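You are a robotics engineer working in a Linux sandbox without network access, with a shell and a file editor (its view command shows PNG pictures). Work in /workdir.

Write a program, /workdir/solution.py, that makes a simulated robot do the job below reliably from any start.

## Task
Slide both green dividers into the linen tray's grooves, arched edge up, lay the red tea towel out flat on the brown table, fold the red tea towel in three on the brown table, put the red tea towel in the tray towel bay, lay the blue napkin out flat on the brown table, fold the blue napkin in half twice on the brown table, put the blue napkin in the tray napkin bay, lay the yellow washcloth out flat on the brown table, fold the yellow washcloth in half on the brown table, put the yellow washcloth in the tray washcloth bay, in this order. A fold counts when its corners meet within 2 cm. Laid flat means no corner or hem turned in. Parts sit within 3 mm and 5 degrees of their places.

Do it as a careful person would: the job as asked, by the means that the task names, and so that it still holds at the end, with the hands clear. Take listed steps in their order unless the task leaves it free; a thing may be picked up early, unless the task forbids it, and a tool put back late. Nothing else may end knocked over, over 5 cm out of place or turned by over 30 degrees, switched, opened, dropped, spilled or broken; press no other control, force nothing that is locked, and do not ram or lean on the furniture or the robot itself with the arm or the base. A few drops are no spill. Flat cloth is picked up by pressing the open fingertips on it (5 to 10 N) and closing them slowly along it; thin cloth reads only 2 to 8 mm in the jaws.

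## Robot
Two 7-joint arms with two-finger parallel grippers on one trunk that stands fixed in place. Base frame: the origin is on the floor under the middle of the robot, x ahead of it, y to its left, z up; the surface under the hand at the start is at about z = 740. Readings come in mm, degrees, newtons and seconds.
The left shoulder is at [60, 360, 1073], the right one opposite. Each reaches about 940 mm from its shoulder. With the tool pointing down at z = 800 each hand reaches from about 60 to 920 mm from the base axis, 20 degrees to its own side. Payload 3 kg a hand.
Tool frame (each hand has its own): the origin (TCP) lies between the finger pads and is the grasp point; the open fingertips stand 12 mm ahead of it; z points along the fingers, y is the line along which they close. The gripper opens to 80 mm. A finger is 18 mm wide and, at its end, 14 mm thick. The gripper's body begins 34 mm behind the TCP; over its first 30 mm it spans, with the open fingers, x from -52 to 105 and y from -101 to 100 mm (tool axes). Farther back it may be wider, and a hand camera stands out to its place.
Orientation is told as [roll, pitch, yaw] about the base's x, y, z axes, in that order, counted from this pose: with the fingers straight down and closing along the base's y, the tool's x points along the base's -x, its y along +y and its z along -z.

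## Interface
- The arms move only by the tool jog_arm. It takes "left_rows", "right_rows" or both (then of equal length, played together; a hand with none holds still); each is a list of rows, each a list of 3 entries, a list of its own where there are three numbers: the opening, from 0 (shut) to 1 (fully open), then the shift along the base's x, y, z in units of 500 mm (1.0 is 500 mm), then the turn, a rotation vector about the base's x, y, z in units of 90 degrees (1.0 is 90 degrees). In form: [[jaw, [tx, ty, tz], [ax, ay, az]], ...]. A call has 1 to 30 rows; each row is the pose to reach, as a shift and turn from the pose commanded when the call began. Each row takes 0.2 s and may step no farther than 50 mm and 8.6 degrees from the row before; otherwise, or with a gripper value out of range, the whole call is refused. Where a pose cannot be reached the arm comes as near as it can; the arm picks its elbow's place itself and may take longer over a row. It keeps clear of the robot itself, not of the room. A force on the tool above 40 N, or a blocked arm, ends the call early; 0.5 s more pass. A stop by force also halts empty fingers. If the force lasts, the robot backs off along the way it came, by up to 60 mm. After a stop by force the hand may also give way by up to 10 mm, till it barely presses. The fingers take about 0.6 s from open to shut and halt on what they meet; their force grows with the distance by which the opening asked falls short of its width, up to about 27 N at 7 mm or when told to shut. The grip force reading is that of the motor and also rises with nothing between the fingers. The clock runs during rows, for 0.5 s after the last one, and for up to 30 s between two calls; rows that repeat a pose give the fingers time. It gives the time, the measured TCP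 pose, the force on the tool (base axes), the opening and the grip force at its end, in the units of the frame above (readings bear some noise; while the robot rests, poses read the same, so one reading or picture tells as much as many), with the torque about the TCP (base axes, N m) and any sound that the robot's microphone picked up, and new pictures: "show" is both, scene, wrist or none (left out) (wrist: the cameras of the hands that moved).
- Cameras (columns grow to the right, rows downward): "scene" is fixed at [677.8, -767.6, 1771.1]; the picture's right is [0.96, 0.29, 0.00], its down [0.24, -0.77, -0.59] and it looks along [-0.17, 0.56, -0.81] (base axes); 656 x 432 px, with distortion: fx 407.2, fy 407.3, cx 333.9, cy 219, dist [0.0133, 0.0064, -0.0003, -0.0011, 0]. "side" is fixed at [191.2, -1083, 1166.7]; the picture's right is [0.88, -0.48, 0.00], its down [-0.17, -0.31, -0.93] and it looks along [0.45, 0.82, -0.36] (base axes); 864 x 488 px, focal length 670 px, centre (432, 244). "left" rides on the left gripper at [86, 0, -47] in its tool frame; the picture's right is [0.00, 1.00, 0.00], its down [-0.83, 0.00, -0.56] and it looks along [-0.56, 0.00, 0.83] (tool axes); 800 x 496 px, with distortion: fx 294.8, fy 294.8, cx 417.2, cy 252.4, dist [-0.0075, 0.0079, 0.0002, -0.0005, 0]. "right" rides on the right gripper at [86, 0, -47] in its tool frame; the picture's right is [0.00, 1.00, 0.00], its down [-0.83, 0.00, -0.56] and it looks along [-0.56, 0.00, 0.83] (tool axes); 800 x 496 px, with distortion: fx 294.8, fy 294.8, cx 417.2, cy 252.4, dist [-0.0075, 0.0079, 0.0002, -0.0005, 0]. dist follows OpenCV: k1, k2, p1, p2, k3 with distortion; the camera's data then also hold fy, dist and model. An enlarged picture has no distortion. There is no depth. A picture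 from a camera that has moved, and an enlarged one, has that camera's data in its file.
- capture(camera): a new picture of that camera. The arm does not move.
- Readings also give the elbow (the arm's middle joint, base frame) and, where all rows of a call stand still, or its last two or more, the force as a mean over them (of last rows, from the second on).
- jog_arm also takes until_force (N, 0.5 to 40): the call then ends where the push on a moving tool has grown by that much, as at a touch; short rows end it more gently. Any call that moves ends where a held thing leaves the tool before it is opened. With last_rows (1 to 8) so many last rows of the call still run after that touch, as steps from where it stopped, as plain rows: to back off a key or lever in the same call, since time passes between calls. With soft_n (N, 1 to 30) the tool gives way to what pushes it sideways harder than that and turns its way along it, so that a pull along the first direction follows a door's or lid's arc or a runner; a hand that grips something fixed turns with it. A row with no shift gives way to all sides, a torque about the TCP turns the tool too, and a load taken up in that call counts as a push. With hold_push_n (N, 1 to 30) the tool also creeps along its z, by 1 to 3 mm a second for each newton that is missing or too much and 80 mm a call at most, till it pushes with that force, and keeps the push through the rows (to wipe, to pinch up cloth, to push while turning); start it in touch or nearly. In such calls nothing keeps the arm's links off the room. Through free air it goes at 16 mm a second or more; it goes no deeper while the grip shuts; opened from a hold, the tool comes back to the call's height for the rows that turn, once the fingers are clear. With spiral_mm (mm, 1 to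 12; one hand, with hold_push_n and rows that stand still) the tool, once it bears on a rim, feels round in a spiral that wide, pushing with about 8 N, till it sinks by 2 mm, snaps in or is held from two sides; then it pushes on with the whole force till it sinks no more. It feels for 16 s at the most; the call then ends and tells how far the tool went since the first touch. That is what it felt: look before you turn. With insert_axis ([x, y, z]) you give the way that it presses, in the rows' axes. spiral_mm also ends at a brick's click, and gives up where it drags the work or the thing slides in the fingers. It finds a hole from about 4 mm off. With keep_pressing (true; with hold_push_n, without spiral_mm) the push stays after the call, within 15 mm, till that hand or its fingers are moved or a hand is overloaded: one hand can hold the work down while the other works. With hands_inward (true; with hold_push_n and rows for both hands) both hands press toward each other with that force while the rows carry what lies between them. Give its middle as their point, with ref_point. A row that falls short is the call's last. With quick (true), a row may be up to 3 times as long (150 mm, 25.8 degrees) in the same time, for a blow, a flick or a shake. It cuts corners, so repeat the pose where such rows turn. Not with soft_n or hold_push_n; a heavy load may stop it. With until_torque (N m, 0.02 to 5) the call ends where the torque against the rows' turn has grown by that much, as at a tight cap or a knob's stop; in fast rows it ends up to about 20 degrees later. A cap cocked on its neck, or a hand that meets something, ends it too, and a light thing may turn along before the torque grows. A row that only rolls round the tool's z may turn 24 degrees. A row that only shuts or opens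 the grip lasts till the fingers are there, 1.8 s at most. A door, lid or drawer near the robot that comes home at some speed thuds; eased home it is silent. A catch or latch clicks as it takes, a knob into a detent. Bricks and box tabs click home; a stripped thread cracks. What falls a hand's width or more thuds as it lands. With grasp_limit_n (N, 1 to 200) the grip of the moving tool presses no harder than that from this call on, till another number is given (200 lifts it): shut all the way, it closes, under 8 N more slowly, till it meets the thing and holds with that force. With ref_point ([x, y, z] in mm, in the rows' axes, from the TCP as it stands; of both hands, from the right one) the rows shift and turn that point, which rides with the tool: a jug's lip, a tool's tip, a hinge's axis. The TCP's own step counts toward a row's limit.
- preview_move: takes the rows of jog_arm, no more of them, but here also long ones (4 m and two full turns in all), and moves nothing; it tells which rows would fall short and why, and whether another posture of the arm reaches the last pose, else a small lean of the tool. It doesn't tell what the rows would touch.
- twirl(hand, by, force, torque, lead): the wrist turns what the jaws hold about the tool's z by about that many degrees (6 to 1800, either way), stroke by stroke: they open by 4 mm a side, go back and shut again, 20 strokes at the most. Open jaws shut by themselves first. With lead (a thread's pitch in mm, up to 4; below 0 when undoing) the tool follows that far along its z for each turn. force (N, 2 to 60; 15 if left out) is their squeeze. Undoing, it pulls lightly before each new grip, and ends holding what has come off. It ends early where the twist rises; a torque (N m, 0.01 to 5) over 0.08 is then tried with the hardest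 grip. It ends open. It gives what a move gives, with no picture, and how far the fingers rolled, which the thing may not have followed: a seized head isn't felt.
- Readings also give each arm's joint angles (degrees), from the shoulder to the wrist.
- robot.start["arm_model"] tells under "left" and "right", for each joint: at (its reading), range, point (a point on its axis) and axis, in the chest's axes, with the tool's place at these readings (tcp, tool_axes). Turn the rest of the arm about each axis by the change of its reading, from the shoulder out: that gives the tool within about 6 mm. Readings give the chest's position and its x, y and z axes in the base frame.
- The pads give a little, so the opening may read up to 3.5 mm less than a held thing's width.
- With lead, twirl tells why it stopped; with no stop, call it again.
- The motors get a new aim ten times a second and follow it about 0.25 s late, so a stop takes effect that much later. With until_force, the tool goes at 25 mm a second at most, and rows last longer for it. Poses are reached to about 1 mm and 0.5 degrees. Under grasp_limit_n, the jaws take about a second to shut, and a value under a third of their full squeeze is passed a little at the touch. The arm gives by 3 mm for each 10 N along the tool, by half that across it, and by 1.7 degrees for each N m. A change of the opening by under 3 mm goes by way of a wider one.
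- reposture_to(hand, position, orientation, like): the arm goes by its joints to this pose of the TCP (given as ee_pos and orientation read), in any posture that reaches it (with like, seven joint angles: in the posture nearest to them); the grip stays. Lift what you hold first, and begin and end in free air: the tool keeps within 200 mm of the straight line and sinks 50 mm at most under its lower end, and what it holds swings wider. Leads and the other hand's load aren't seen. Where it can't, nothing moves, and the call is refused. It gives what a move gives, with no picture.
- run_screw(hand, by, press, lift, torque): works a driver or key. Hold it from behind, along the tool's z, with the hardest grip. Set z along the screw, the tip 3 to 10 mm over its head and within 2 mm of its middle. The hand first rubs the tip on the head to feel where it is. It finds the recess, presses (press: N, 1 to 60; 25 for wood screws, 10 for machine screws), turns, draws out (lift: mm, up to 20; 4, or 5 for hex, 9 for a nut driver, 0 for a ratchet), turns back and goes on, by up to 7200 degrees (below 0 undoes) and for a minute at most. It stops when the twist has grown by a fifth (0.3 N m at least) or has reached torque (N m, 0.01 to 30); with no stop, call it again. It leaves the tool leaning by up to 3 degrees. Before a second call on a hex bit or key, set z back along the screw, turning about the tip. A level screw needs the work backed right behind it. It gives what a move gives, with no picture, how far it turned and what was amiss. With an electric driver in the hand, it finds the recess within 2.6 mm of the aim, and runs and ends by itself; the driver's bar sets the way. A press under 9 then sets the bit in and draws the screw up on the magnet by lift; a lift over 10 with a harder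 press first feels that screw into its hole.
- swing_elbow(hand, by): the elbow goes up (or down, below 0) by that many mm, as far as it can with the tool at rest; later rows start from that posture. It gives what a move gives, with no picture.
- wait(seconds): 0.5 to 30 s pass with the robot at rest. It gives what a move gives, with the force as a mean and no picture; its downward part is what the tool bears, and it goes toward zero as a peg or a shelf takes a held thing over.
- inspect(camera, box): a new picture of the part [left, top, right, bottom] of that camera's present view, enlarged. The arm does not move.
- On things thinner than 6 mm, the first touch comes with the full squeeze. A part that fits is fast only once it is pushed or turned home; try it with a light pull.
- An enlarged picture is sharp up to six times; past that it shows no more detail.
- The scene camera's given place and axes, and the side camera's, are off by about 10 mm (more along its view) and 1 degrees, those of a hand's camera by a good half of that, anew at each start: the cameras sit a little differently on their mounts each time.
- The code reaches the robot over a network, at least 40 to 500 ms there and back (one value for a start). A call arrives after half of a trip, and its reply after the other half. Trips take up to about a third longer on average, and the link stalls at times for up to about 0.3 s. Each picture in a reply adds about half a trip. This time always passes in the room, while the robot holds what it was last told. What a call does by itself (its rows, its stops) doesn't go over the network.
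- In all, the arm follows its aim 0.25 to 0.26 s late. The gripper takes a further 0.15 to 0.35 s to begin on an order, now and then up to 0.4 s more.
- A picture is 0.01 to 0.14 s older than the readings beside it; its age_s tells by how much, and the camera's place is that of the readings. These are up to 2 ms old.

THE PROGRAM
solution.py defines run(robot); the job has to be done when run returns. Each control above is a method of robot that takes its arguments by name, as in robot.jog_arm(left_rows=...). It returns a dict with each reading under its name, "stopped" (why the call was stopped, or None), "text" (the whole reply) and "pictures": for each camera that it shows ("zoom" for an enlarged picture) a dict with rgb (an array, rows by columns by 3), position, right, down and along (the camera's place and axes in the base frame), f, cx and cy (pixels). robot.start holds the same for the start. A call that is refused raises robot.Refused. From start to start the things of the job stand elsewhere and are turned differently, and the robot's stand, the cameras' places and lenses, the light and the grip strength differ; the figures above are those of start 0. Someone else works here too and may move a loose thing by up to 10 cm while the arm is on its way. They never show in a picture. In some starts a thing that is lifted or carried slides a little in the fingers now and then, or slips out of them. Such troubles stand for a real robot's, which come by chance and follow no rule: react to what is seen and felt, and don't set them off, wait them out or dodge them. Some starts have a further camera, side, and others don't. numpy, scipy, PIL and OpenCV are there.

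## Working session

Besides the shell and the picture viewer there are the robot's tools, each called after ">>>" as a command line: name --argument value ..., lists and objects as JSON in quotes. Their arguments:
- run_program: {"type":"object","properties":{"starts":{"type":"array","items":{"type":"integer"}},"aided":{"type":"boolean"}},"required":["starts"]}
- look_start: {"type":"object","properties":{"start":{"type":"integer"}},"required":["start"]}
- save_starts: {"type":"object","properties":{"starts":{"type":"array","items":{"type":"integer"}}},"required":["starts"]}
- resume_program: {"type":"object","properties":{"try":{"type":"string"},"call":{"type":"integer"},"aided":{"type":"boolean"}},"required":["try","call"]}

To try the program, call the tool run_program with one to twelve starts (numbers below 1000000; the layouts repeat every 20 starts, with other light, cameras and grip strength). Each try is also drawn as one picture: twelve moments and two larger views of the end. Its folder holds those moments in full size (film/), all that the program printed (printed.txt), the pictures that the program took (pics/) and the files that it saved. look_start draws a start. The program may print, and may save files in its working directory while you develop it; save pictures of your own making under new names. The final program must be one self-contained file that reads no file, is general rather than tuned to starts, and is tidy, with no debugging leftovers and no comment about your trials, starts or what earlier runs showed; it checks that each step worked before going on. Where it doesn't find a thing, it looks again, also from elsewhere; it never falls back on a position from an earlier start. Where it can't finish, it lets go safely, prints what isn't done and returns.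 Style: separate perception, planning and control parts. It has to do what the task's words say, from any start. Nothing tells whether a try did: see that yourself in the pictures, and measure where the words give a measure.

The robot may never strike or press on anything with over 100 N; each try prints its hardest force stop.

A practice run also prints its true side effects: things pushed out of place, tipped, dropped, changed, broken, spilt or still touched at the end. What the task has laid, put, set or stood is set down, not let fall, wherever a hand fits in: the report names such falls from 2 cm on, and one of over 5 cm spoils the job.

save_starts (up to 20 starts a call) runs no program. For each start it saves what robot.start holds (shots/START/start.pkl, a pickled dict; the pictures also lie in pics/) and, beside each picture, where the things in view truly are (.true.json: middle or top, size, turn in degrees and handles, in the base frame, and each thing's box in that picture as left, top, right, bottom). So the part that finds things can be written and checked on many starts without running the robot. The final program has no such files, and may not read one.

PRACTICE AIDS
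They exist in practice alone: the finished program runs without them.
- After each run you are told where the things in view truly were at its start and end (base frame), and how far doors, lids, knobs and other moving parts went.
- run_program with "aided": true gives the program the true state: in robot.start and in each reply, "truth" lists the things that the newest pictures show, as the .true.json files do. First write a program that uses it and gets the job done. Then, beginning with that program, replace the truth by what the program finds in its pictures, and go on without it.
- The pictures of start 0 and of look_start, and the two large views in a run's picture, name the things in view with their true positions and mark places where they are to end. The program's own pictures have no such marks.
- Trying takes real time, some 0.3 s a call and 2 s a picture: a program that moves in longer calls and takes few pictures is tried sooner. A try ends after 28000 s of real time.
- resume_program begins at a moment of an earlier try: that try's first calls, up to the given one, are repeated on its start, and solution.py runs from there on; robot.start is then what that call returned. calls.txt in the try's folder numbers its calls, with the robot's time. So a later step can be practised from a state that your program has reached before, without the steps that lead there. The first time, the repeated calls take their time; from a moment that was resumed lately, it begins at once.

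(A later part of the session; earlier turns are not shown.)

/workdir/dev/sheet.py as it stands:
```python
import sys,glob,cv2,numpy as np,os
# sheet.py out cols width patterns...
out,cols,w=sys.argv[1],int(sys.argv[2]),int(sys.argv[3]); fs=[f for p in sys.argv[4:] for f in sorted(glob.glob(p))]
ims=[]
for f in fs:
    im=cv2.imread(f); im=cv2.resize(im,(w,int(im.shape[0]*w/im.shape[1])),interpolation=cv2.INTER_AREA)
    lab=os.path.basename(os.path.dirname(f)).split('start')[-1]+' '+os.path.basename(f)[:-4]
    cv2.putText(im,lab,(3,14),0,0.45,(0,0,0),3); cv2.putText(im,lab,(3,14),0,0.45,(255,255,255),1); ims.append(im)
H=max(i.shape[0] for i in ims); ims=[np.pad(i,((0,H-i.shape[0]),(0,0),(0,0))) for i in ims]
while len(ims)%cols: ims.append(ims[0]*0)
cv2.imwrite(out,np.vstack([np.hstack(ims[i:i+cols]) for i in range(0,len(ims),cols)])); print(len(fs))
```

View /workdir/v/a.png

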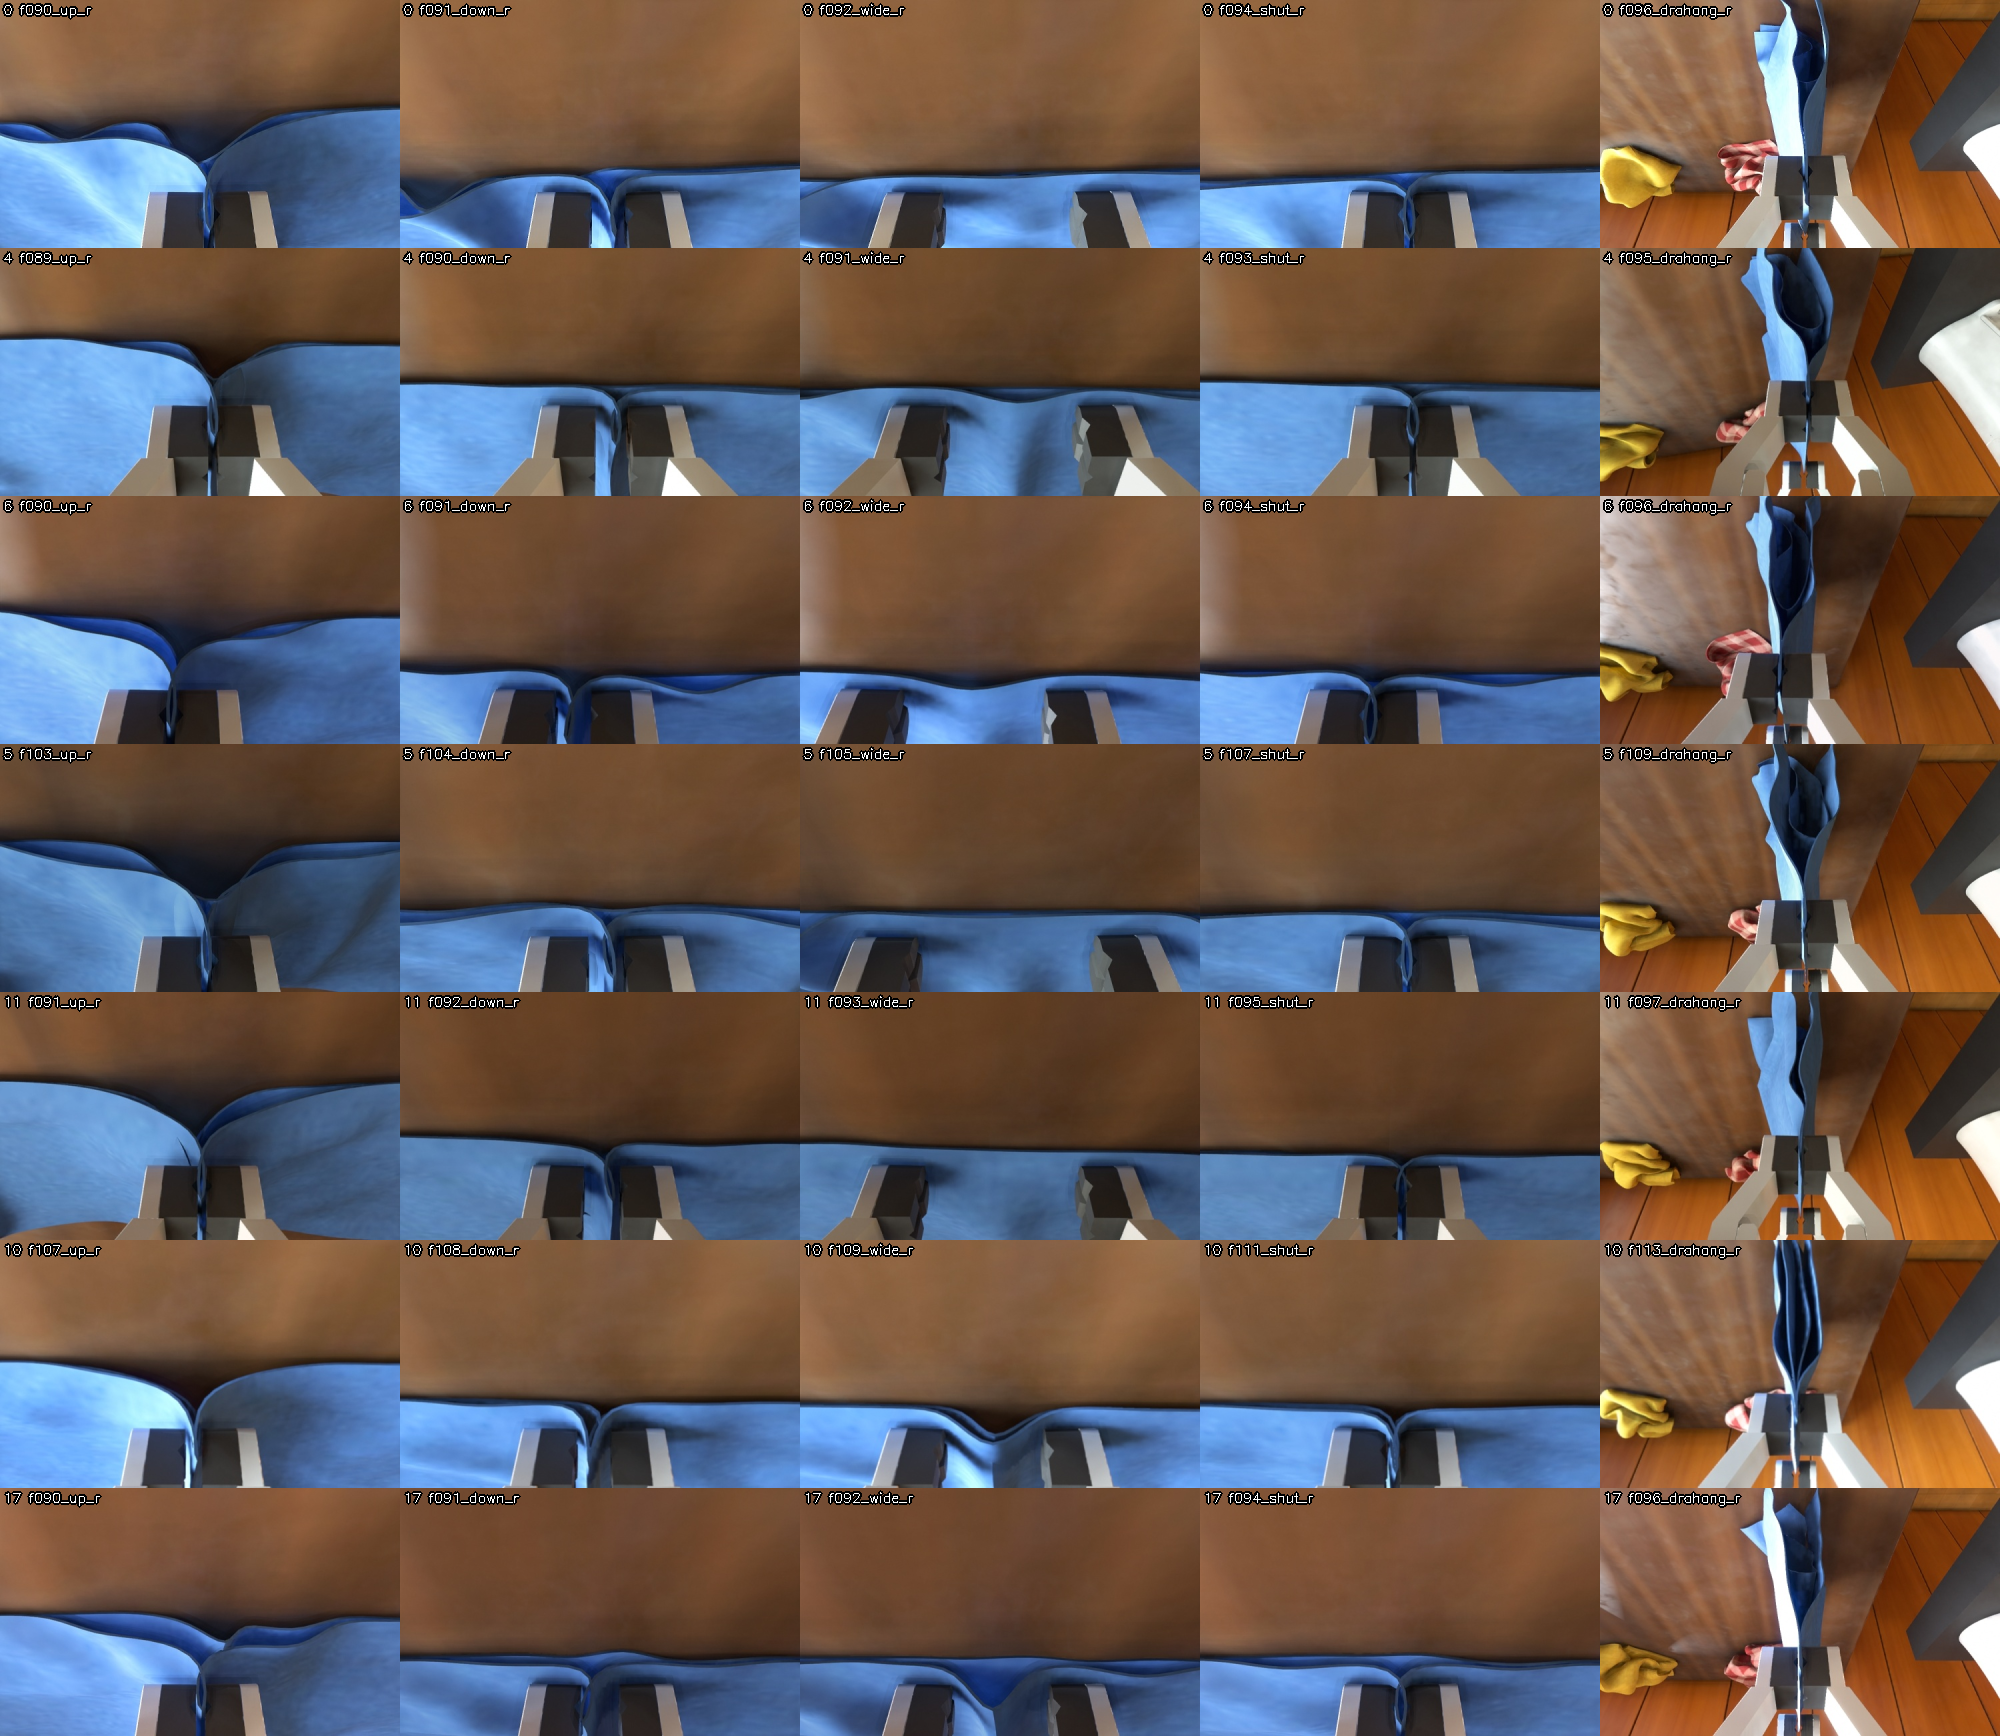

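View /workdir/v/b.png

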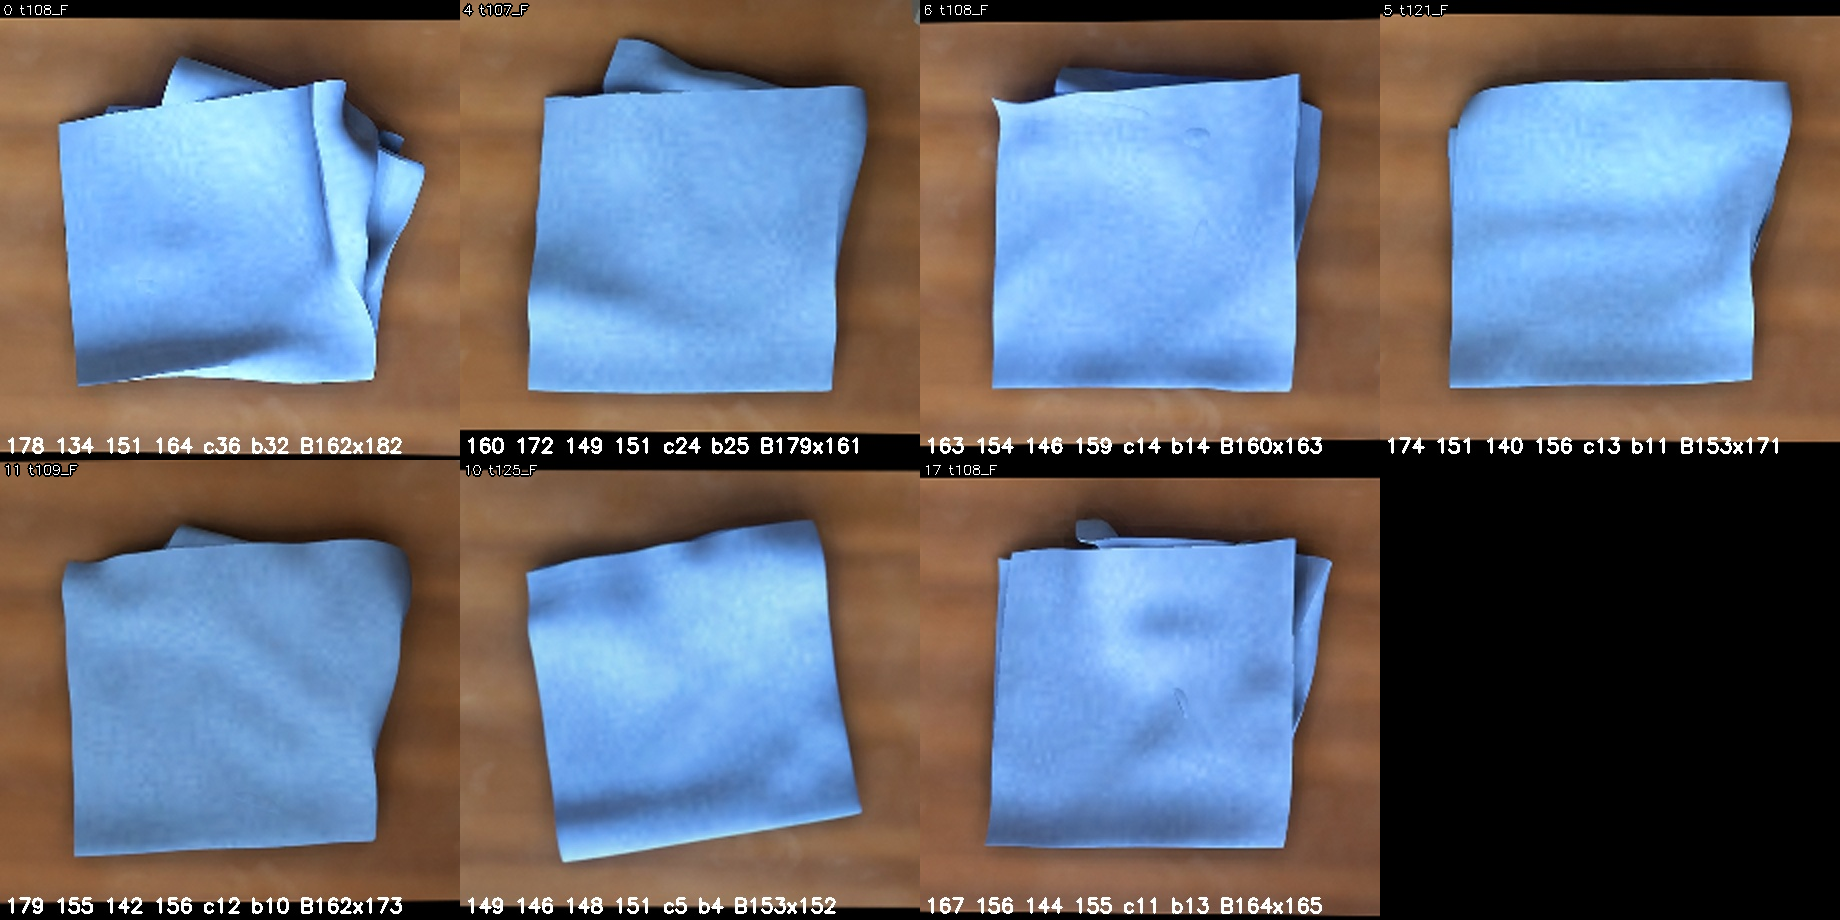

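```bash
cd /workdir; for s in 0 4 6 5 11 10 17; do echo == $s; awk '/NOTE FOLD/{f=1} f' runs/031_start$s/log.txt | grep -E "press<|take_both|NOTE drape|PINCH" | head -10 | sed -E 's/ J\[[^]]*\] E\[[^]]*\]//g; s/\]\[[^]]*\]/]/g' | cut -c1-200; done; ls dev/x*.py
```

```text
== 0
[89] press<pinch t=269.5 hold inse  l:[557.3,255.3,755.1] F[1.  1.8 6.5] w3.8 g11.4 r:[556.3,131.0,755.5] F[-1.7  0.1  5.6] w2.7 g1.0
   PINCH gather True [3.8, 2.7]
[90] take_both_layers<gather t=271.4  l:[556.9,255.0,775.9] F[-0.6  0.2  0.8] w3.3 g11.3 r:[555.6,130.5,774.6] F[0.2 0.6 0.4] w2.6 g0.6
[91] take_both_layers<gather t=273.6  l:[557.4,256.7,755.2] F[-0.4 -0.4  0.5] w10.4 g0.0 r:[556.3,130.7,756.7] F[-0.2 -0.1 -0.5] w9.4 g0.1
[92] take_both_layers<gather t=276.9 hold inse  l:[558.2,256.7,755.1] F[0.5 0.8 4.9] w36.0 g0.0 r:[556.7,130.6,755.6] F[ 1.8 -0.8  4.8] w36.0 g0.0
[93] take_both_layers<gather t=278.1  l:[557.9,256.6,757.0] F[-0.3 -0.2  0.6] w36.0 g0.1 r:[555.7,130.3,756.2] F[ 0.1 -0.1  0.8] w36.3 g0.0
[94] take_both_layers<gather t=285.6  l:[557.9,256.5,757.3] F[ 0.1 -0.1  1. ] w3.1 g11.5 r:[555.6,130.3,756.1] F[-0.2  0.7  1.1] w2.3 g4.0
NOTE drape hang [3.1, 2.4]
NOTE drape laid [3.3, 2.4]
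[114] press<pinch t=331.1 hold inse  r:[535.7,168.8,754.2] F[ 2.8 -0.3 10.4] w3.5 g7.0
== 4
[88] press<pinch t=301.0 hold inse  l:[505.0,303.3,755.0] F[ 1.1 -0.9  4.7] w2.9 g14.1 r:[508.6,176.4,755.6] F[-1.6  0.3  8.2] w2.6 g1.5
   PINCH gather True [2.9, 2.6]
[89] take_both_layers<gather t=303.7  l:[504.5,303.5,776.1] F[ 0.   0.2 -0.3] w2.9 g14.5 r:[508.1,175.1,772.9] F[0.9 0.3 0.6] w2.3 g1.2
[90] take_both_layers<gather t=306.5  l:[505.0,302.4,756.6] F[0.8 1.  1.1] w10.0 g0.1 r:[507.8,175.8,757.1] F[ 0.7 -0.9  0.7] w8.9 g0.0
[91] take_both_layers<gather t=310.3 hold inse  l:[505.4,302.3,755.0] F[ 1.  -0.2  5.3] w36.1 g0.0 r:[509.2,176.3,755.8] F[1.1 0.3 4.6] w36.0 g0.1
[92] take_both_layers<gather t=312.0  l:[505.5,302.7,756.5] F[ 0.6 -0.8 -0.2] w36.2 g0.1 r:[507.2,175.2,756.8] F[-0.2 -0.6  0. ] w36.0 g0.0
[93] take_both_layers<gather t=323.7  l:[505.5,302.7,756.9] F[-0.6  0.2  0.9] w4.3 g5.8 r:[507.4,175.4,757.2] F[0.2 0.8 0.8] w2.1 g36.1
NOTE drape hang [3.6, 2.1]
NOTE drape laid [4.3, 2.1]
[113] press<pinch t=376.1 hold inse STOP in row 15 (right hand): the held thing left the tool; the commanded pose is now the measured r:[502.5,209.7,754.1] F[-0.2  0.1  1.4] w22.8 g0.1
== 6
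[89] press<pinch t=259.2 hold inse  l:[555.4,253.0,755.0] F[-0.6 -0.5  7.5] w2.5 g22.9 r:[556.5,124.7,755.5] F[1.1 1.6 6.4] w2.9 g2.3
   PINCH gather True [2.5, 2.9]
[90] take_both_layers<gather t=261.1  l:[555.0,253.4,775.3] F[ 0.4 -0.6  0.3] w2.6 g21.9 r:[555.3,124.4,774.1] F[0.6 0.5 0.8] w2.5 g1.6
[91] take_both_layers<gather t=263.2  l:[555.3,253.4,756.6] F[ 0.5 -0.6 -0.2] w9.4 g0.1 r:[556.4,124.6,757.1] F[ 0.  -0.2 -0.2] w9.2 g0.1
[92] take_both_layers<gather t=266.3 hold inse  l:[555.8,253.1,755.2] F[-1.6  0.6  7.2] w35.9 g0.1 r:[557.5,124.9,755.4] F[ 1.2 -0.6  4.2] w35.6 g0.0
[93] take_both_layers<gather t=267.5  l:[555.5,253.0,755.9] F[ 0.3 -0.2  0.3] w36.1 g0.0 r:[556.6,124.6,756.3] F[ 0.5 -0.2 -0.6] w36.0 g0.0
[94] take_both_layers<gather t=276.1  l:[555.4,252.9,756.2] F[-0.1 -0.3 -0.2] w2.2 g36.6 r:[556.6,124.6,756.5] F[-0.1  1.5 -0.1] w2.1 g6.9
NOTE drape hang [2.2, 2.1]
NOTE drape laid [2.4, 2.1]
[114] press<pinch t=324.1 hold inse  r:[546.3,168.4,754.1] F[0.  0.5 9.6] w3.0 g36.9
== 5
[102] press<pinch t=301.2 hold inse  l:[557.9,262.0,754.9] F[-0.6  0.6  6.6] w2.4 g31.2 r:[570.9,138.1,755.6] F[ 1.1 -1.   7.2] w2.6 g1.7
   PINCH gather True [2.4, 2.6]
[103] take_both_layers<gather t=303.2  l:[557.4,262.2,779.9] F[-0.4 -0.4  0. ] w2.4 g31.1 r:[570.2,137.0,781.9] F[-0.9  0.5 -0.3] w2.6 g0.5
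[104] take_both_layers<gather t=305.7  l:[556.7,262.4,757.7] F[-0.9 -0.7 -1.2] w10.5 g0.1 r:[568.9,139.1,757.5] F[ 1.  -0.3  0.2] w9.3 g0.1
[105] take_both_layers<gather t=309.0 hold inse  l:[557.6,262.1,755.1] F[-1.4  0.4  8.3] w46.3 g0.2 r:[570.1,139.1,755.8] F[ 0.1 -0.3  6.7] w45.8 g0.0
[106] take_both_layers<gather t=310.2  l:[556.2,262.6,756.3] F[ 0.3  0.3 -0.2] w46.4 g0.0 r:[570.4,138.6,755.9] F[0.1 0.7 3.3] w46.0 g0.0
[107] take_both_layers<gather t=317.9  l:[556.6,262.7,757.3] F[ 0.2 -0.5  2.7] w2.9 g8.3 r:[570.4,138.6,755.7] F[-0.2  0.5  3.3] w1.8 g31.2
NOTE drape hang [3.1, 1.8]
NOTE drape laid [3.5, 2.1]
[127] press<pinch t=364.2 hold inse  r:[534.6,160.4,754.1] F[1.  0.2 8.3] w2.8 g30.9
== 11
[90] press<pinch t=261.4 hold inse  l:[559.4,254.8,754.9] F[-0.7  0.3  6.4] w3.8 g6.8 r:[561.9,127.5,755.6] F[-0.6 -0.7  7.4] w2.6 g1.7
   PINCH gather True [3.8, 2.6]
[91] take_both_layers<gather t=263.2  l:[558.4,254.6,779.8] F[ 0.3  0.1 -0.2] w3.8 g6.3 r:[561.5,127.0,781.1] F[0.5 0.3 0.2] w2.5 g1.2
[92] take_both_layers<gather t=265.3  l:[559.7,254.5,756.7] F[ 0.  -0.5 -0.2] w9.7 g0.1 r:[561.4,127.1,758.0] F[-0.8  0.6  0.6] w10.7 g0.1
[93] take_both_layers<gather t=268.4 hold inse  l:[560.3,254.5,755.1] F[ 1.4 -0.8  6.8] w45.6 g0.1 r:[562.0,126.9,755.6] F[ 0.7 -0.5  5.7] w45.0 g0.1
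[94] take_both_layers<gather t=269.5  l:[559.3,254.7,756.7] F[0.  0.  0.6] w45.9 g0.0 r:[561.0,126.5,756.0] F[-0.6  0.4  0.8] w45.5 g0.0
[95] take_both_layers<gather t=277.1  l:[559.3,254.5,757.2] F[0.3 0.3 3. ] w4.0 g4.9 r:[560.8,126.4,756.3] F[ 0.5 -1.  -0.2] w2.4 g5.2
NOTE drape hang [3.7, 2.4]
NOTE drape laid [4.3, 2.9]
[115] press<pinch t=326.1 hold inse  r:[538.2,169.1,754.1] F[ 1.1 -1.3  9.4] w2.9 g6.6
== 10
[106] press<pinch t=319.6 hold inse  l:[552.2,258.6,755.0] F[ 1.5 -1.1  5.9] w3.3 g10.1 r:[554.2,130.3,755.6] F[0.5 0.  7.9] w4.6 g7.6
   PINCH gather True [3.3, 4.6]
[107] take_both_layers<gather t=321.5  l:[551.4,258.0,770.4] F[ 0.2 -0.6 -0.4] w3.2 g9.5 r:[552.4,129.4,769.9] F[ 0.7 -0.1  0.1] w4.6 g8.1
[108] take_both_layers<gather t=323.9  l:[551.8,258.4,756.6] F[-1.3  0.5  0.6] w10.0 g0.0 r:[553.8,131.0,757.5] F[-0.2 -0.1  0.4] w9.9 g0.0
[109] take_both_layers<gather t=327.0 hold inse  l:[552.4,259.2,755.1] F[-0.6  0.5  7.2] w28.1 g0.4 r:[554.6,131.9,755.8] F[0.9 0.  5.8] w27.6 g0.1
[110] take_both_layers<gather t=328.3  l:[551.2,258.7,755.7] F[ 0.1  0.2 -0.8] w28.2 g0.0 r:[553.6,131.5,756.1] F[ 0.2 -0.1  1.4] w28.0 g0.1
[111] take_both_layers<gather t=339.8  l:[551.1,258.7,755.7] F[ 1.  -0.3 -1.1] w4.5 g3.7 r:[553.6,131.5,756.5] F[-0.1  0.5  1.3] w3.9 g22.1
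NOTE drape hang [3.8, 3.9]
NOTE drape laid [3.9, 4.1]
[131] press<pinch t=384.8 hold inse STOP in row 17 (right hand): the held thing left the tool; the commanded pose is now the measured r:[566.1,158.5,754.2] F[ 0.1 -0.3  1. ] w17.9 g0.0
== 17
[89] press<pinch t=282.4 hold inse  l:[551.0,253.2,755.0] F[-1.7  0.3  8. ] w2.6 g24.0 r:[554.1,131.0,755.6] F[ 0.1 -0.2  7.7] w2.8 g2.3
   PINCH gather True [2.6, 2.8]
[90] take_both_layers<gather t=285.0  l:[549.8,253.9,770.8] F[-0.2 -0.6 -0.1] w2.6 g24.3 r:[552.3,130.7,769.9] F[-0.3  0.7  0. ] w2.3 g2.1
[91] take_both_layers<gather t=287.5  l:[550.6,253.8,756.6] F[-0.9 -0.1 -0.4] w9.2 g0.1 r:[554.1,131.0,756.6] F[-0.6 -0.3 -0.7] w10.5 g0.1
[92] take_both_layers<gather t=291.0 hold inse  l:[551.7,253.5,755.1] F[0.5 0.6 5.8] w27.7 g0.1 r:[554.8,131.7,755.7] F[ 0.7 -0.1  7.1] w27.5 g0.1
[93] take_both_layers<gather t=292.7  l:[550.9,253.5,756.2] F[ 0.5  0.2 -0.6] w27.5 g0.1 r:[553.9,130.4,756.0] F[0.4 0.1 0.1] w27.8 g0.1
[94] take_both_layers<gather t=300.1  l:[550.9,253.6,756.4] F[-0.4  0.   0.8] w3.0 g9.0 r:[553.8,130.4,756.3] F[ 0.1 -0.2 -0.2] w2.5 g6.6
NOTE drape hang [3.0, 2.4]
NOTE drape laid [3.3, 2.4]
[114] press<pinch t=360.4 hold inse  r:[540.9,161.7,754.0] F[ 0.1 -1.7  9.2] w3.4 g6.1
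dev/x1.py
dev/x10.py
dev/x11.py
dev/x12.py
dev/x13.py
dev/x14.py
dev/x15.py
dev/x16.py
dev/x2.py
dev/x3.py
dev/x4.py
dev/x5.py
dev/x6.py
dev/x7.py
dev/x8.py
dev/x9.py
dev/xc.py
```

```bash
cd /workdir; for r in 029 030; do for d in runs/${r}_start*; do l=$(awk '/NOTE FOLD blue/{f=1} f' $d/log.txt | grep -E "press<" | head -2 | sed -E 's/.* r:(\[[^]]*\]).* (w[0-9.]+ g[0-9.]+).*/\1 \2/' | tr '\n' ' '); [ -n "$l" ] && echo ${d#runs/} $l $(grep "NOTE top" $d/log.txt|cut -c11-); done; done; grep -v "^def bare\|^    arms=Arms\|^    log('scene" dev/x13.py | tail -42
```

```text
029_start0 [556.3,129.3,756.3] w2.5 g1.3 [555.7,129.0,755.8] w2.7 g1.6 150 160 149 151 c9 b10 B162x153
029_start1 [557.4,133.2,755.8] w11.2 g24.4 [556.3,134.0,755.9] w11.5 g25.9 182 165 142 156 c23 b19 B163x182
029_start10 [555.6,212.4,755.8] w8.1 g3.6 [555.0,212.4,755.8] w3.2 g21.7 148 151 148 150 c3 b3 B155x150
029_start11 [558.7,207.9,755.7] w2.6 g1.2 [557.6,208.6,755.9] w2.4 g14.7 152 160 148 150 c8 b9 B161x153
029_start16 [554.1,131.0,756.2] w9.3 g27.2 [554.2,131.1,755.9] w9.3 g27.4 171 154 144 156 c14 b14 B161x168
029_start17 [554.4,127.8,755.9] w2.4 g2.5 [553.9,127.8,755.6] w2.4 g2.1 146 159 150 148 c10 b11 B159x151
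029_start19 [552.8,206.9,755.4] w2.6 g2.7 [551.2,207.4,756.0] w2.7 g12.6 171 148 139 162 c16 b18 B165x178
029_start5 [555.7,129.2,755.4] w2.8 g1.4 [554.6,129.3,755.6] w2.6 g27.8 152 166 146 147 c12 b12 B163x152
029_start9 [559.7,130.6,757.2] w5.3 g19.0 [558.3,129.3,756.0] w3.1 g42.9 150 158 151 151 c13 b12 B157x154
030_start0 [548.0,128.7,755.5] w2.8 g2.4 [547.9,127.4,755.7] w2.9 g20.2 151 167 147 147 c19 b18 B166x156
030_start10 [556.8,129.6,755.7] w3.6 g3.5 [555.4,129.6,755.7] w3.3 g8.6 152 163 146 146 c9 b10 B164x153
030_start11 [555.8,129.3,756.3] w2.5 g2.3 [556.0,127.9,755.9] w2.7 g2.1 222 138 141 204 c57 b30 B177x201
030_start17 [557.9,125.0,755.6] w2.6 g0.8 [556.1,124.8,755.7] w2.7 g32.7 150 160 148 148 c13 b13 B160x152
030_start5 [562.9,128.7,755.6] w2.8 g1.8 [561.4,126.9,755.7] w2.3 g12.0 188 158 141 180 c32 b19 B177x183
030_start6 [554.6,125.7,755.7] w2.6 g0.8 [552.9,125.1,756.4] w0.0 g7.1 146 298 147 273 c15 b13 B295x151
030_start7 [555.0,131.3,756.5] w4.5 g8.7 [554.3,130.2,755.9] w4.1 g33.8 154 173 146 145 c18 b17 B169x156
def line_pinches(outline, frame, fold):
    before, a, b, after = frame.corners
    first, last = a + fold.share * (before - a), b + fold.share * (after - b)
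    along, offsets = unit(last - first), outline.points - first
    runs = offsets[abs(cross2(along, offsets)) < fold.nip.bite] @ along
    far = runs > size(last - first) / 2
    return [Pinch(first + run * along + fold.nip.bite * left_of(along), left_of(along))
            for run in (np.median(runs[~far]) + (OPT['inset'] if fold.layers==4 else 13.5), np.median(runs[far]) - (10.5 if fold.layers==4 else 13.5))]
_mv=Arms.move
def _move(s,paths,step=48,hold=0,**o):
    if LAST.get('two') and 'hold_push_n' in o and LAST.pop('split',0):
        _mv(s,{h:p[:5] for h,p in paths.items()},step,hold,**o); near(s,list(paths),'press')
        paths={h:[Step(q.at+UP*(s.aim[h].at[2]-p[0].at[2]),q.axes,q.opening) for q in p[3:]] for h,p in paths.items()}
    return _mv(s,paths,step,hold,**o)
Arms.move=_move
def top_look(H,c,tag):
    arms=H.arms; H.look(c); spot=H.places[c]; H.clear_for(['right'])
    v=arms.view_from('right',overhead('right',lifted(spot,H.z),290,180),0.6)
    o=H.outline_in(v,c,spot)
    if not o or o.cut_off: o=H.look(c)
    H.places[c]=o.centre; LAST.update(o=o,name='last.jpg',text='')
    i,j=np.round(o.plan.pixel(o.centre)).astype(int)[::-1]
    im=cv2.resize(o.plan.rgb[i-115:i+115,j-115:j+115,::-1],None,fx=2,fy=2,interpolation=cv2.INTER_CUBIC)
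    cv2.putText(im,desc(o),(5,452),0,.65,(255,255,255),2); cv2.imwrite(f't{SPY[0].n:03d}_{tag}.jpg',im); log('NOTE top',tag,desc(o))
    close_look(arms,o,tag,['right']); return o
LIMIT=330
_route=fold_route
def fold_route(scene,fold,frame): return [(p+(OPT['shift'] if fold.way[1] else 0),h) for p,h in _route(scene,fold,frame)]
PLAN={0:('L',5,0,1.75,5),5:('L',5,0,1.75,0),6:('L',5,0,0,5),7:('L',5,2.6,1.75,5),10:('H',34,2.6,1,5),11:('H',34,0,1,5),15:('H',38,2.6,1,0),16:('H',38,3.2,1.5,5),17:('H',34,2.6,1,4)}
def EXP(robot,key):
    kind,a,shut,b,gentle=PLAN[key]; T,N,W=CLOTHS
    arms,scene=bare_scene(robot); L=Linen(arms,scene); instrument(L,LIMIT); H=L.hands; OPT['inset']=a; OPT['shift']=vec(-40,0) if kind=='L' else vec(36,10)
    f1=N.folds[0]._replace(share=.525 if kind=='L' else .508); LAST['var']=str(PLAN[key])
    f2=N.folds[1]._replace(nip=PLIES_NIP._replace(shut=shut,slide=b)) if kind=='L' else N.folds[1]._replace(share=1,nip=ENDS_NIP._replace(bite=a,opening=a+9,shut=shut,step=b))
    o=L.fold(N,L.flatten(N,shake=False),f1); close_look(arms,o,'F1',['right']); LAST['two']=LAST['split']=True; scene.rest_y=80; H.TAUT=8 if kind=='L' else 3
    L.make_fold(N,o,f2); LAST['two']=False
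    o=top_look(H,N,'F'+kind)
    Cloth.nip=property(lambda c:SPINE_NIP._replace(shut=gentle))
    L.make_stow(N,o); got=H.look_in_bay(N)
    if got:
        x,y=got.centre
        peek(arms,'right',viewpoint(vec(x,got.points[:,1].max()-15,752),175,-90,12),'bay')
```

```bash
cd /workdir; tail -45 dev/x12.py | cut -c1-260; python3 dev/ev.py 028 $(ls -d runs/028_start* | sed 's/.*start//') | sed -E 's/^([0-9]+:).*\{FOLD 2/\1 {FOLD 2/' | cut -c1-900
```

```text
def EXP(robot,key):
    arms=Arms(robot); sc=Scene(arms); sc.table_z=740.; H=ClothHands(arms,sc)
    def rd(tag): print(tag,*['%.1f/%.1f'%(arms.width(h),arms.reading[h+'_finger_force']) for h in HANDS],end=' | ')
    if key<2:
        for w in (0.5,1.2,2,4,0):
            arms.move({h:[Step(opening=10)]*3+[Step(opening=w)]*4 for h in HANDS}); rd('empty %.1f'%w)
    T,N,W=CLOTHS; c,at=(N,(675,374)) if key%2==0 else (T,(449,341))
    g=plan_grip('left',Pinch(vec(*at)+(15,0),vec(1,0)),740.); H.hover({'left':g})
    p=closing_pose(g,LINE_NIP,40); arms.go('left',raised(p,12),40)
    arms.push_down('left',7,6)
    opt=dict(grasp_limit_n=9) if key>=4 else {}
    arms.move({'left':[Step(opening=w) for w in (35,35,30,30,25,25,20,20,15,15,11,11,11,11)]},hold_push_n=7,insert_axis=[0,0,-1],**opt); rd('11')
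    for w in (7.6,4.2,0.8):
        arms.move({'left':[Step(opening=w)]*5},hold_push_n=7,insert_axis=[0,0,-1]); rd(w)
    arms.rise(['left'],150,hold=2); rd('up')
    arms.go('left',opening=0,hold=4); rd('shut')
0: r21 sh b39 T y41 sh b49 T b38 S b48 T b35 S b79 S b92 S <shed: the blue napkin would not lie flat> t=337.5
10: {FOLD 2 Y 146 296 149 298 c4 b5 B304x150 t=259} F[4.7,2.7] b33 {top FH 221 132 168 174 c35 b29 B170x208} G[7.4] ![115] t=347.3
11: {FOLD 2 Y 146 302 145 299 c3 b2 B304x151 t=340} F[2.6,2.0] b30 {top FH 195 136 173 155 c29 b27 B158x192} G[5.2] ![154] t=426.5
15: {FOLD 2 Y 147 299 151 296 c7 b8 B304x151 t=303} ![107] F[3.1,2.5] b32 {top FH 173 157 172 156 c15 b21 B176x196} G[3.1] t=406.7
16: r20 sh b39 T y41 sh b42 S b41 TX[0.1] b40 T b49 S b60 S b102 S <shed: the blue napkin would not lie flat> t=372.9
17: {FOLD 2 Y 149 294 146 297 c3 b4 B301x150 t=270} ![92] F[3.7,2.7] ![94] b19 {top FH 188 115 157 95 c37 b37 B126x178} G[5.1] ![113] t=353.6
20: r20 sh b39 T y41 sh b45 SX[1.8,0.0] b44 S b38 S b93 S ![89] b30 TX[0.0] b31 T <shed: the blue napkin would not lie flat> t=342.0
26: {FOLD 2 Y 146 298 147 298 c5 b4 B303x150 t=289} ![107] F[2.7,3.0] b29 {top FH 171 137 164 164 c20 b22 B163x170} G[5.1] ![130] t=383.5
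27: {FOLD 2 Y 147 290 148 301 c4 b4 B303x149 t=362} F[1.9,3.4] b26 {top FH 149 145 154 151 c5 b5 B157x159} ![151] G[5.4] ![153] t=450.0
5: {FOLD 2 Y 157 303 148 301 c16 b19 B309x159 t=261} F[2.6,2.1] b30 b30 {top FL 168 151 162 150 c6 b6 B155x169} G[7.7] {back_off open } {BAY 139 154 148 144 c6 b7 B154x150 } t=362.8
6: {FOLD 2 Y 156 293 146 297 c5 b5 B301x157 t=239} F[9.0,1.8] b27 {top FL 164 148 147 146 c9 b7 B151x163} ![113] G[5.1] {back_off open } {BAY 143 144 137 166 c10 b10 B161x144 } t=329.9
7: r21 sh b39 T y41 sh b38 ref SX[0.0,0.0] b38 S ![61] b21 T b33 S b49 S b97 S <shed: the blue napkin would not lie flat> t=352.1
```

```bash
cd /workdir; grep -n "slide" dev/src_029/*.py | cut -c1-220; grep -n "PLIES_NIP\|ENDS_NIP" dev/src_029/a_base.py dev/src_025/a_base.py | cut -c1-200; grep -n "Nip\|Fold(" dev/src_025/a_base.py | cut -c1-200; for k in 9 10 11; do echo "--- x$k"; grep -n "PLAN\|Nip\|_replace" dev/x$k.py | cut -c1-330; done; for r in 025 026; do python3 dev/ev.py $r $(ls -d runs/${r}_start* | sed 's/.*start//') | grep -oE "^[0-9]+:|F\[[0-9.,]*\] b[0-9]+ (b[0-9]+ )?\{(FOLD 4|top)[^}]*\}" | tr '\n' ' '; echo; done
```

```text
dev/src_029/a_base.py:40:# one stands. Layers gather together only while they slide on the table: so far the hand goes
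dev/src_029/a_base.py:42:Nip = namedtuple("Nip", "bite opening drift press step shut slide", defaults=(0, 0, 0))
dev/src_029/f_cloth_plan.py:64:    """Pinches across both ends of a fold's line; the one that leads a slide stands on the spine there."""
dev/src_029/f_cloth_plan.py:71:            for run in (np.median(runs[~far]) + 13.5, np.median(runs[far]) - (10.5 if fold.nip.slide else 13.5))]
dev/src_029/f_cloth_plan.py:316:    if nip.slide:
dev/src_029/f_cloth_plan.py:327:    shift = math.copysign(nip.slide * (nip.opening - opening), ridge.sum()) * ridge
dev/src_029/i_dividers.py:7:    """Takes the dividers from wherever they are and slides them into the grooves."""
dev/src_029/i_dividers.py:167:        """Sets the divider's right end into its groove, levels it and lets it slide home."""
dev/src_029/j_cloth.py:96:        steps = [(width, width)] * (9 if nip.slide else 4)
dev/src_029/a_base.py:44:PLIES_NIP, ENDS_NIP = Nip(22, 44, 0.5, 7, 0, 0, 1.75), Nip(34, 43, 0, 7, 1, 2.6)
dev/src_029/a_base.py:56:               (Fold((0, 1), 0.503, LINE_NIP, 2, (290, 145)), Fold((1, 0), 0.483, PLIES_NIP, 4, (145, 145))),
dev/src_025/a_base.py:44:PLIES_NIP = Nip(22, 44, 0.5, 7, 0, 1.75, 2.65)
dev/src_025/a_base.py:56:               (Fold((0, 1), 0.5, LINE_NIP, 2, (290, 145)), Fold((1, 0), 0.483, PLIES_NIP, 4, (145, 145))),
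42:Nip = namedtuple("Nip", "bite opening drift press step slide least", defaults=(0, 0, 0))
43:HEM_NIP, LINE_NIP = Nip(30, 40, 0, 7), Nip(20, 40, 0.5, 7)
44:PLIES_NIP = Nip(22, 44, 0.5, 7, 0, 1.75, 2.65)
45:SPINE_NIP, STACK_NIP = Nip(46, 54, 0.5, 9, 2.5, 1.5, 2.5), Nip(46, 50, 0.5, 9)
54:              (Fold((1, 0), 0.672, LINE_NIP, 3, (140, 252)),), (1, 0), SPINE_NIP, (-1, 0))
56:               (Fold((0, 1), 0.5, LINE_NIP, 2, (290, 145)), Fold((1, 0), 0.483, PLIES_NIP, 4, (145, 145))),
59:                  (Fold((1, 0), 0.5, LINE_NIP, 2, (134, 262)),), (0, 1), STACK_NIP, (0, 1))
--- x9
28:TN=dict(H=Nip(46,54,.5,9,0),A=Nip(46,54,0,9,2.5),B=Nip(32,40,0,9,2.5),C=Nip(60,68,.25,9,2),D=Nip(46,54,.5,9,2.5),E=Nip(46,54,0,9,0),F=Nip(46,49,1,9,2.5),G=Nip(46,54,0,9,4))
78:                o=L.fold(c,o,c.folds[0]._replace(share=.5+s/580))
81:                    o=L.fold(c,o,c.folds[1]._replace(nip=PLIES_NIP._replace(peel=peel))); SPLIT.clear(); close_look(arms,LAST['o'],'b%d_%d'%(s,peel)+'YN'[not o])
--- x10
40:A_NIP=Nip(46,54,0,9,2.5,0,2.5)
42:         T=dict(nip=SPINE_NIP._replace(drift=.25)))
55:                o=L.fold(c,o,c.folds[1]._replace(nip=PLIES_NIP._replace(slide=slide)))
--- x11
41:A_NIP=Nip(46,54,0,9,2.5); C_NIP=Nip(38,46,0,9,2.5)
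101:        nip=C_NIP if kind=='C' else A_NIP; nip=nip._replace(bite=nip.bite+more,opening=nip.opening+more)
125:PLAN={0:'L Au Cu As',5:'L Cu Pu Cs',6:'L Pu Au Ps',7:'L As Cn Au',10:'L An Cu A0',11:'L A0 Au Cu',17:'F Au Pn Cu',15:'F Cu An As',16:'L Cs Au Pu',1:'u',3:'s',8:'u'}
127:    plan=PLAN[key].split(); T,N,W=CLOTHS
137:    f1=N.folds[0]._replace(share=.514 if plan[0]=='L' else .5); OPT['inset']=9.5 if plan[0]=='L' else 13.5
139:    L.make_fold(N,o,N.folds[1]._replace(nip=PLIES_NIP._replace(least=0))); LAST['two']=False
0: 1: 10: 11: 2: 3: 4: 5: F[2.3,3.7] b29 {FOLD 4 Y 162 152 153 153 c17 b18 B157x165 t=549} 6: F[2.4,2.4] b29 {FOLD 4 N 173 159 152 148 c13 b13 B157x169 t=464} 7: F[2.8,1.9] b28 {FOLD 4 Y 152 152 150 149 c6 b7 B155x153 t=468} 8: F[4.6,3.4] b27 {FOLD 4 Y 146 150 149 149 c2 b2 B152x151 t=782} 9: 
0: 1: 10: 11: 15: 16: 17: 3: 5: 6: 7: 8: 
```

```bash
cd /workdir; sed -n 312,335p dev/src_029/f_cloth_plan.py; sed -n 76,112p dev/src_029/j_cloth.py; python3 dev/ev.py 026 $(ls -d runs/026_start* | sed 's/.*start//') | sed -E 's/^([0-9]+:).*\{FOLD 2/\1 {FOLD 2/' | cut -c1-170; cat runs/027_start0/printed.txt runs/027_start4/printed.txt
```

```text
def closing_steps(nip, width):
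    """For each row of a pinch from this width on, the opening that the tool is placed for and the one asked."""
    if nip.slide:
        steps = np.linspace(width, -8, math.ceil(width / 4) + 3)[1:]
        return [(placed, placed if placed > max(5, nip.shut + 3.2) else nip.shut) for placed in (*steps, -8)]
    widths = [*np.arange(width, max(7, nip.shut + 3.2), -max(5, width / 9)), nip.shut]
    steps = [(after, asked) for before, after in zip(widths, widths[1:]) for asked in (before, after)]
    return [*steps, (nip.shut, nip.shut)]


def slid(grips, nip, opening):
    """The grips as far along their ridge as they have slid when the fingers have shut to this opening."""
    ridge = left_of(unit(sum(grip.pinch.inward for grip in grips.values())))
    shift = math.copysign(nip.slide * (nip.opening - opening), ridge.sum()) * ridge
    return {hand: grip._replace(pinch=Pinch(grip.pinch.at + shift, grip.pinch.inward),
                                pose=Pose(grip.pose.at + lifted(shift, 0), grip.pose.axes))
            for hand, grip in grips.items()}


def closing_pose(grip, nip, opening):
    """The tool's pose when the fingers have shut to this opening."""
    inward, opening = lifted(grip.pinch.inward, 0), max(opening, 3)

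    def holding(self, cloth, hands):
        return all(0.25 * cloth.thick + 0.7 < self.arms.width(hand) < 17 for hand in hands)

    def pinch(self, cloth, grips, nip=HEM_NIP, layers=1, above=41):
        """Presses the fingertips down and shuts them slowly; the grips as they then stand, or None."""
        arms, width, heights = self.arms, nip.opening, dict.fromkeys(grips, layers * cloth.thick + 9)

        def stage(placed, asked, higher=0.0):
            return {hand: Step(*raised(closing_pose(grip, nip, placed), heights[hand] + higher), asked)
                    for hand, grip in slid(grips, nip, placed).items()}

        def press(steps):
            done = arms.move(in_step(*itertools.starmap(stage, steps)), hold_push_n=nip.press, insert_axis=[0, 0, -1])
            heights.update({hand: arms.aim[hand].at[2] - closing_pose(grip, nip, min(map(arms.width, grips))).at[2]
                            for hand, grip in grips.items()})
            return done

        if not arms.move(in_step(stage(width, width, above), stage(width, width)), step=36, hold=1):
            return self.let_go(grips)
        steps = [(width, width)] * (9 if nip.slide else 4)
        for _ in range(6):
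            if press(steps + closing_steps(nip, width)):
                break
            steps, width = [], min(map(arms.width, grips))
        if self.holding(cloth, grips):
            self.misses = 0
            return slid(grips, nip, closing_steps(nip, width)[-1][0])
        self.misses += 1
        if nip.drift:
            # Opening under pressure draws the ridge flat again.
            press([*closing_steps(nip, nip.opening)[::-1], *[(nip.opening, nip.opening)] * 3])
        return self.let_go(grips, opening=max(nip.opening, 34))

    def let_go(self, hands, stroke=(0, 0), opening=34):
        """Opens the fingers and rises; a stroke first brushes flat the hem that stood between them."""
        arms = self.arms
0: {FOLD 2 Y 145 294 146 300 c4 b4 B305x148 t=257} F[2.7,7.0] ![96]force ![97]block ![98]block ![99]block b30 {top FL 184 158 140 176 c35 b28 B178x174} ![113] trial {top 
1: b39 sh r20 T y41 sh r40 S r53 ref S r58 T r43 T r52 S <ed: the red tea towel would not lie flat> t=597.6
10: {FOLD 2 Y 146 301 147 297 c3 b2 B302x150 t=282} F[2.5,2.3] ![108]block ![109]block ![110]block ![111]force b31 {top FL 197 150 140 190 c50 b38 B182x185} trial b28 {to
11: {FOLD 2 Y 147 296 147 298 c4 b4 B301x150 t=280} F[2.5,3.2] ![109]force ![110]block ![111]block ![112]block b30 {top FL 177 164 142 170 c26 b30 B184x175} trial {top A0
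15: {FOLD 2 Y 148 300 146 297 c9 b9 B302x151 t=232} F[2.5,2.8] ![82]block ![83]block ![84]block ![85]block {top FF 162 153 144 149 c12 b13 B155x162} ![92]block ![93]block
16: {FOLD 2 Y 148 292 146 298 c4 b4 B303x149 t=316} F[1.9,1.9] ![109]block ![110]block ![111]block ![112]block b34 {top FL 237 138 135 211 c37 b16 B174x207} ![126] ![127]
17: {FOLD 2 Y 144 294 146 295 c2 b3 B300x148 t=276} F[3.5,2.3] ![96]block ![97]block ![98]block ![99]block b32 {top FF 207 142 137 202 c52 b42 B183x182} ![113] trial b29 
3: b39 ![74] sh r20 T y41 sh r40 S r59 T r24 T r47 S ![150] r31 T r32 S r45 ![190]block SXNone r45 T r50 ![213]force S <ed: the red tea towel would not lie flat> t=577.7
5: {FOLD 2 Y 145 305 148 298 c15 b15 B306x149 t=272} F[1.7,2.4] ![107]force ![108]block ![109]block ![110]block {top FL 148 161 149 160 c9 b6 B164x150} ![117]block ![118]
6: {FOLD 2 Y 139 310 153 289 c14 b16 B308x151 t=245} F[2.3,4.7] ![97]block ![98]block ![99]block ![100]block ![101]block {top FL 157 165 154 164 c16 b16 B167x165} ![107]b
7: {FOLD 2 Y 146 297 149 296 c9 b8 B303x151 t=252} F[2.7,3.1] ![96]block ![97]block ![98]block ![99]block {top FL 151 148 147 148 c6 b6 B152x152} ![106]block ![107]block 
8: b38 sh r20 T y41 sh r38 S r69 S r96 S r97 S r99 {FLAT 257 403 254 408 c6 b10 B416x259 t=395} F[2.6,2.5] r34 {FOLD 3 Y 259 136 256 136 c3 b6 B139x266 t=444} G[9.4,10.7]
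empty 0.5 0.0/20.2 0.1/21.2 | empty 1.2 0.0/21.7 0.1/21.1 | empty 2.0 1.8/0.0 2.1/0.1 | empty 4.0 3.9/0.1 4.0/0.0 | empty 0.0 0.0/20.5 0.0/21.3 | 11 11.1/2.0 0.0/21.2 | 7.6 7.8/2.4 0.0/20.8 | 4.2 4.5/0.8 0.0/21.4 | 0.8 2.5/27.6 0.0/21.3 | up 2.5/27.1 0.0/21.1 | shut 2.5/27.1 0.0/20.6 | 11 11.2/1.0 79.7/0.0 | 7.6 7.2/0.0 79.7/0.1 | 4.2 3.9/0.2 79.7/0.0 | 0.8 2.4/11.2 79.7/0.0 | up 2.4/10.9 79.7/0.0 | shut 2.4/10.5 79.7/0.0 | 
```

```bash
cd /workdir; F=""; for s in 9 16 15 19 7; do d=runs/031_start$s; F="$F $(ls $d/t*_F.jpg)"; done; python3 dev/sheet.py v/a.png 5 390 $F; F=""; for s in 9 16 15 19 7 10; do d=runs/031_start$s; F="$F $(ls $d/b[0-9]*.jpg|tail -1) $(ls $d/c*_bay_r.jpg || ls $d/b[0-9]*.jpg|tail -1)"; done; python3 dev/sheet.py v/b.png 4 490 $F
```

```text
5
12
```

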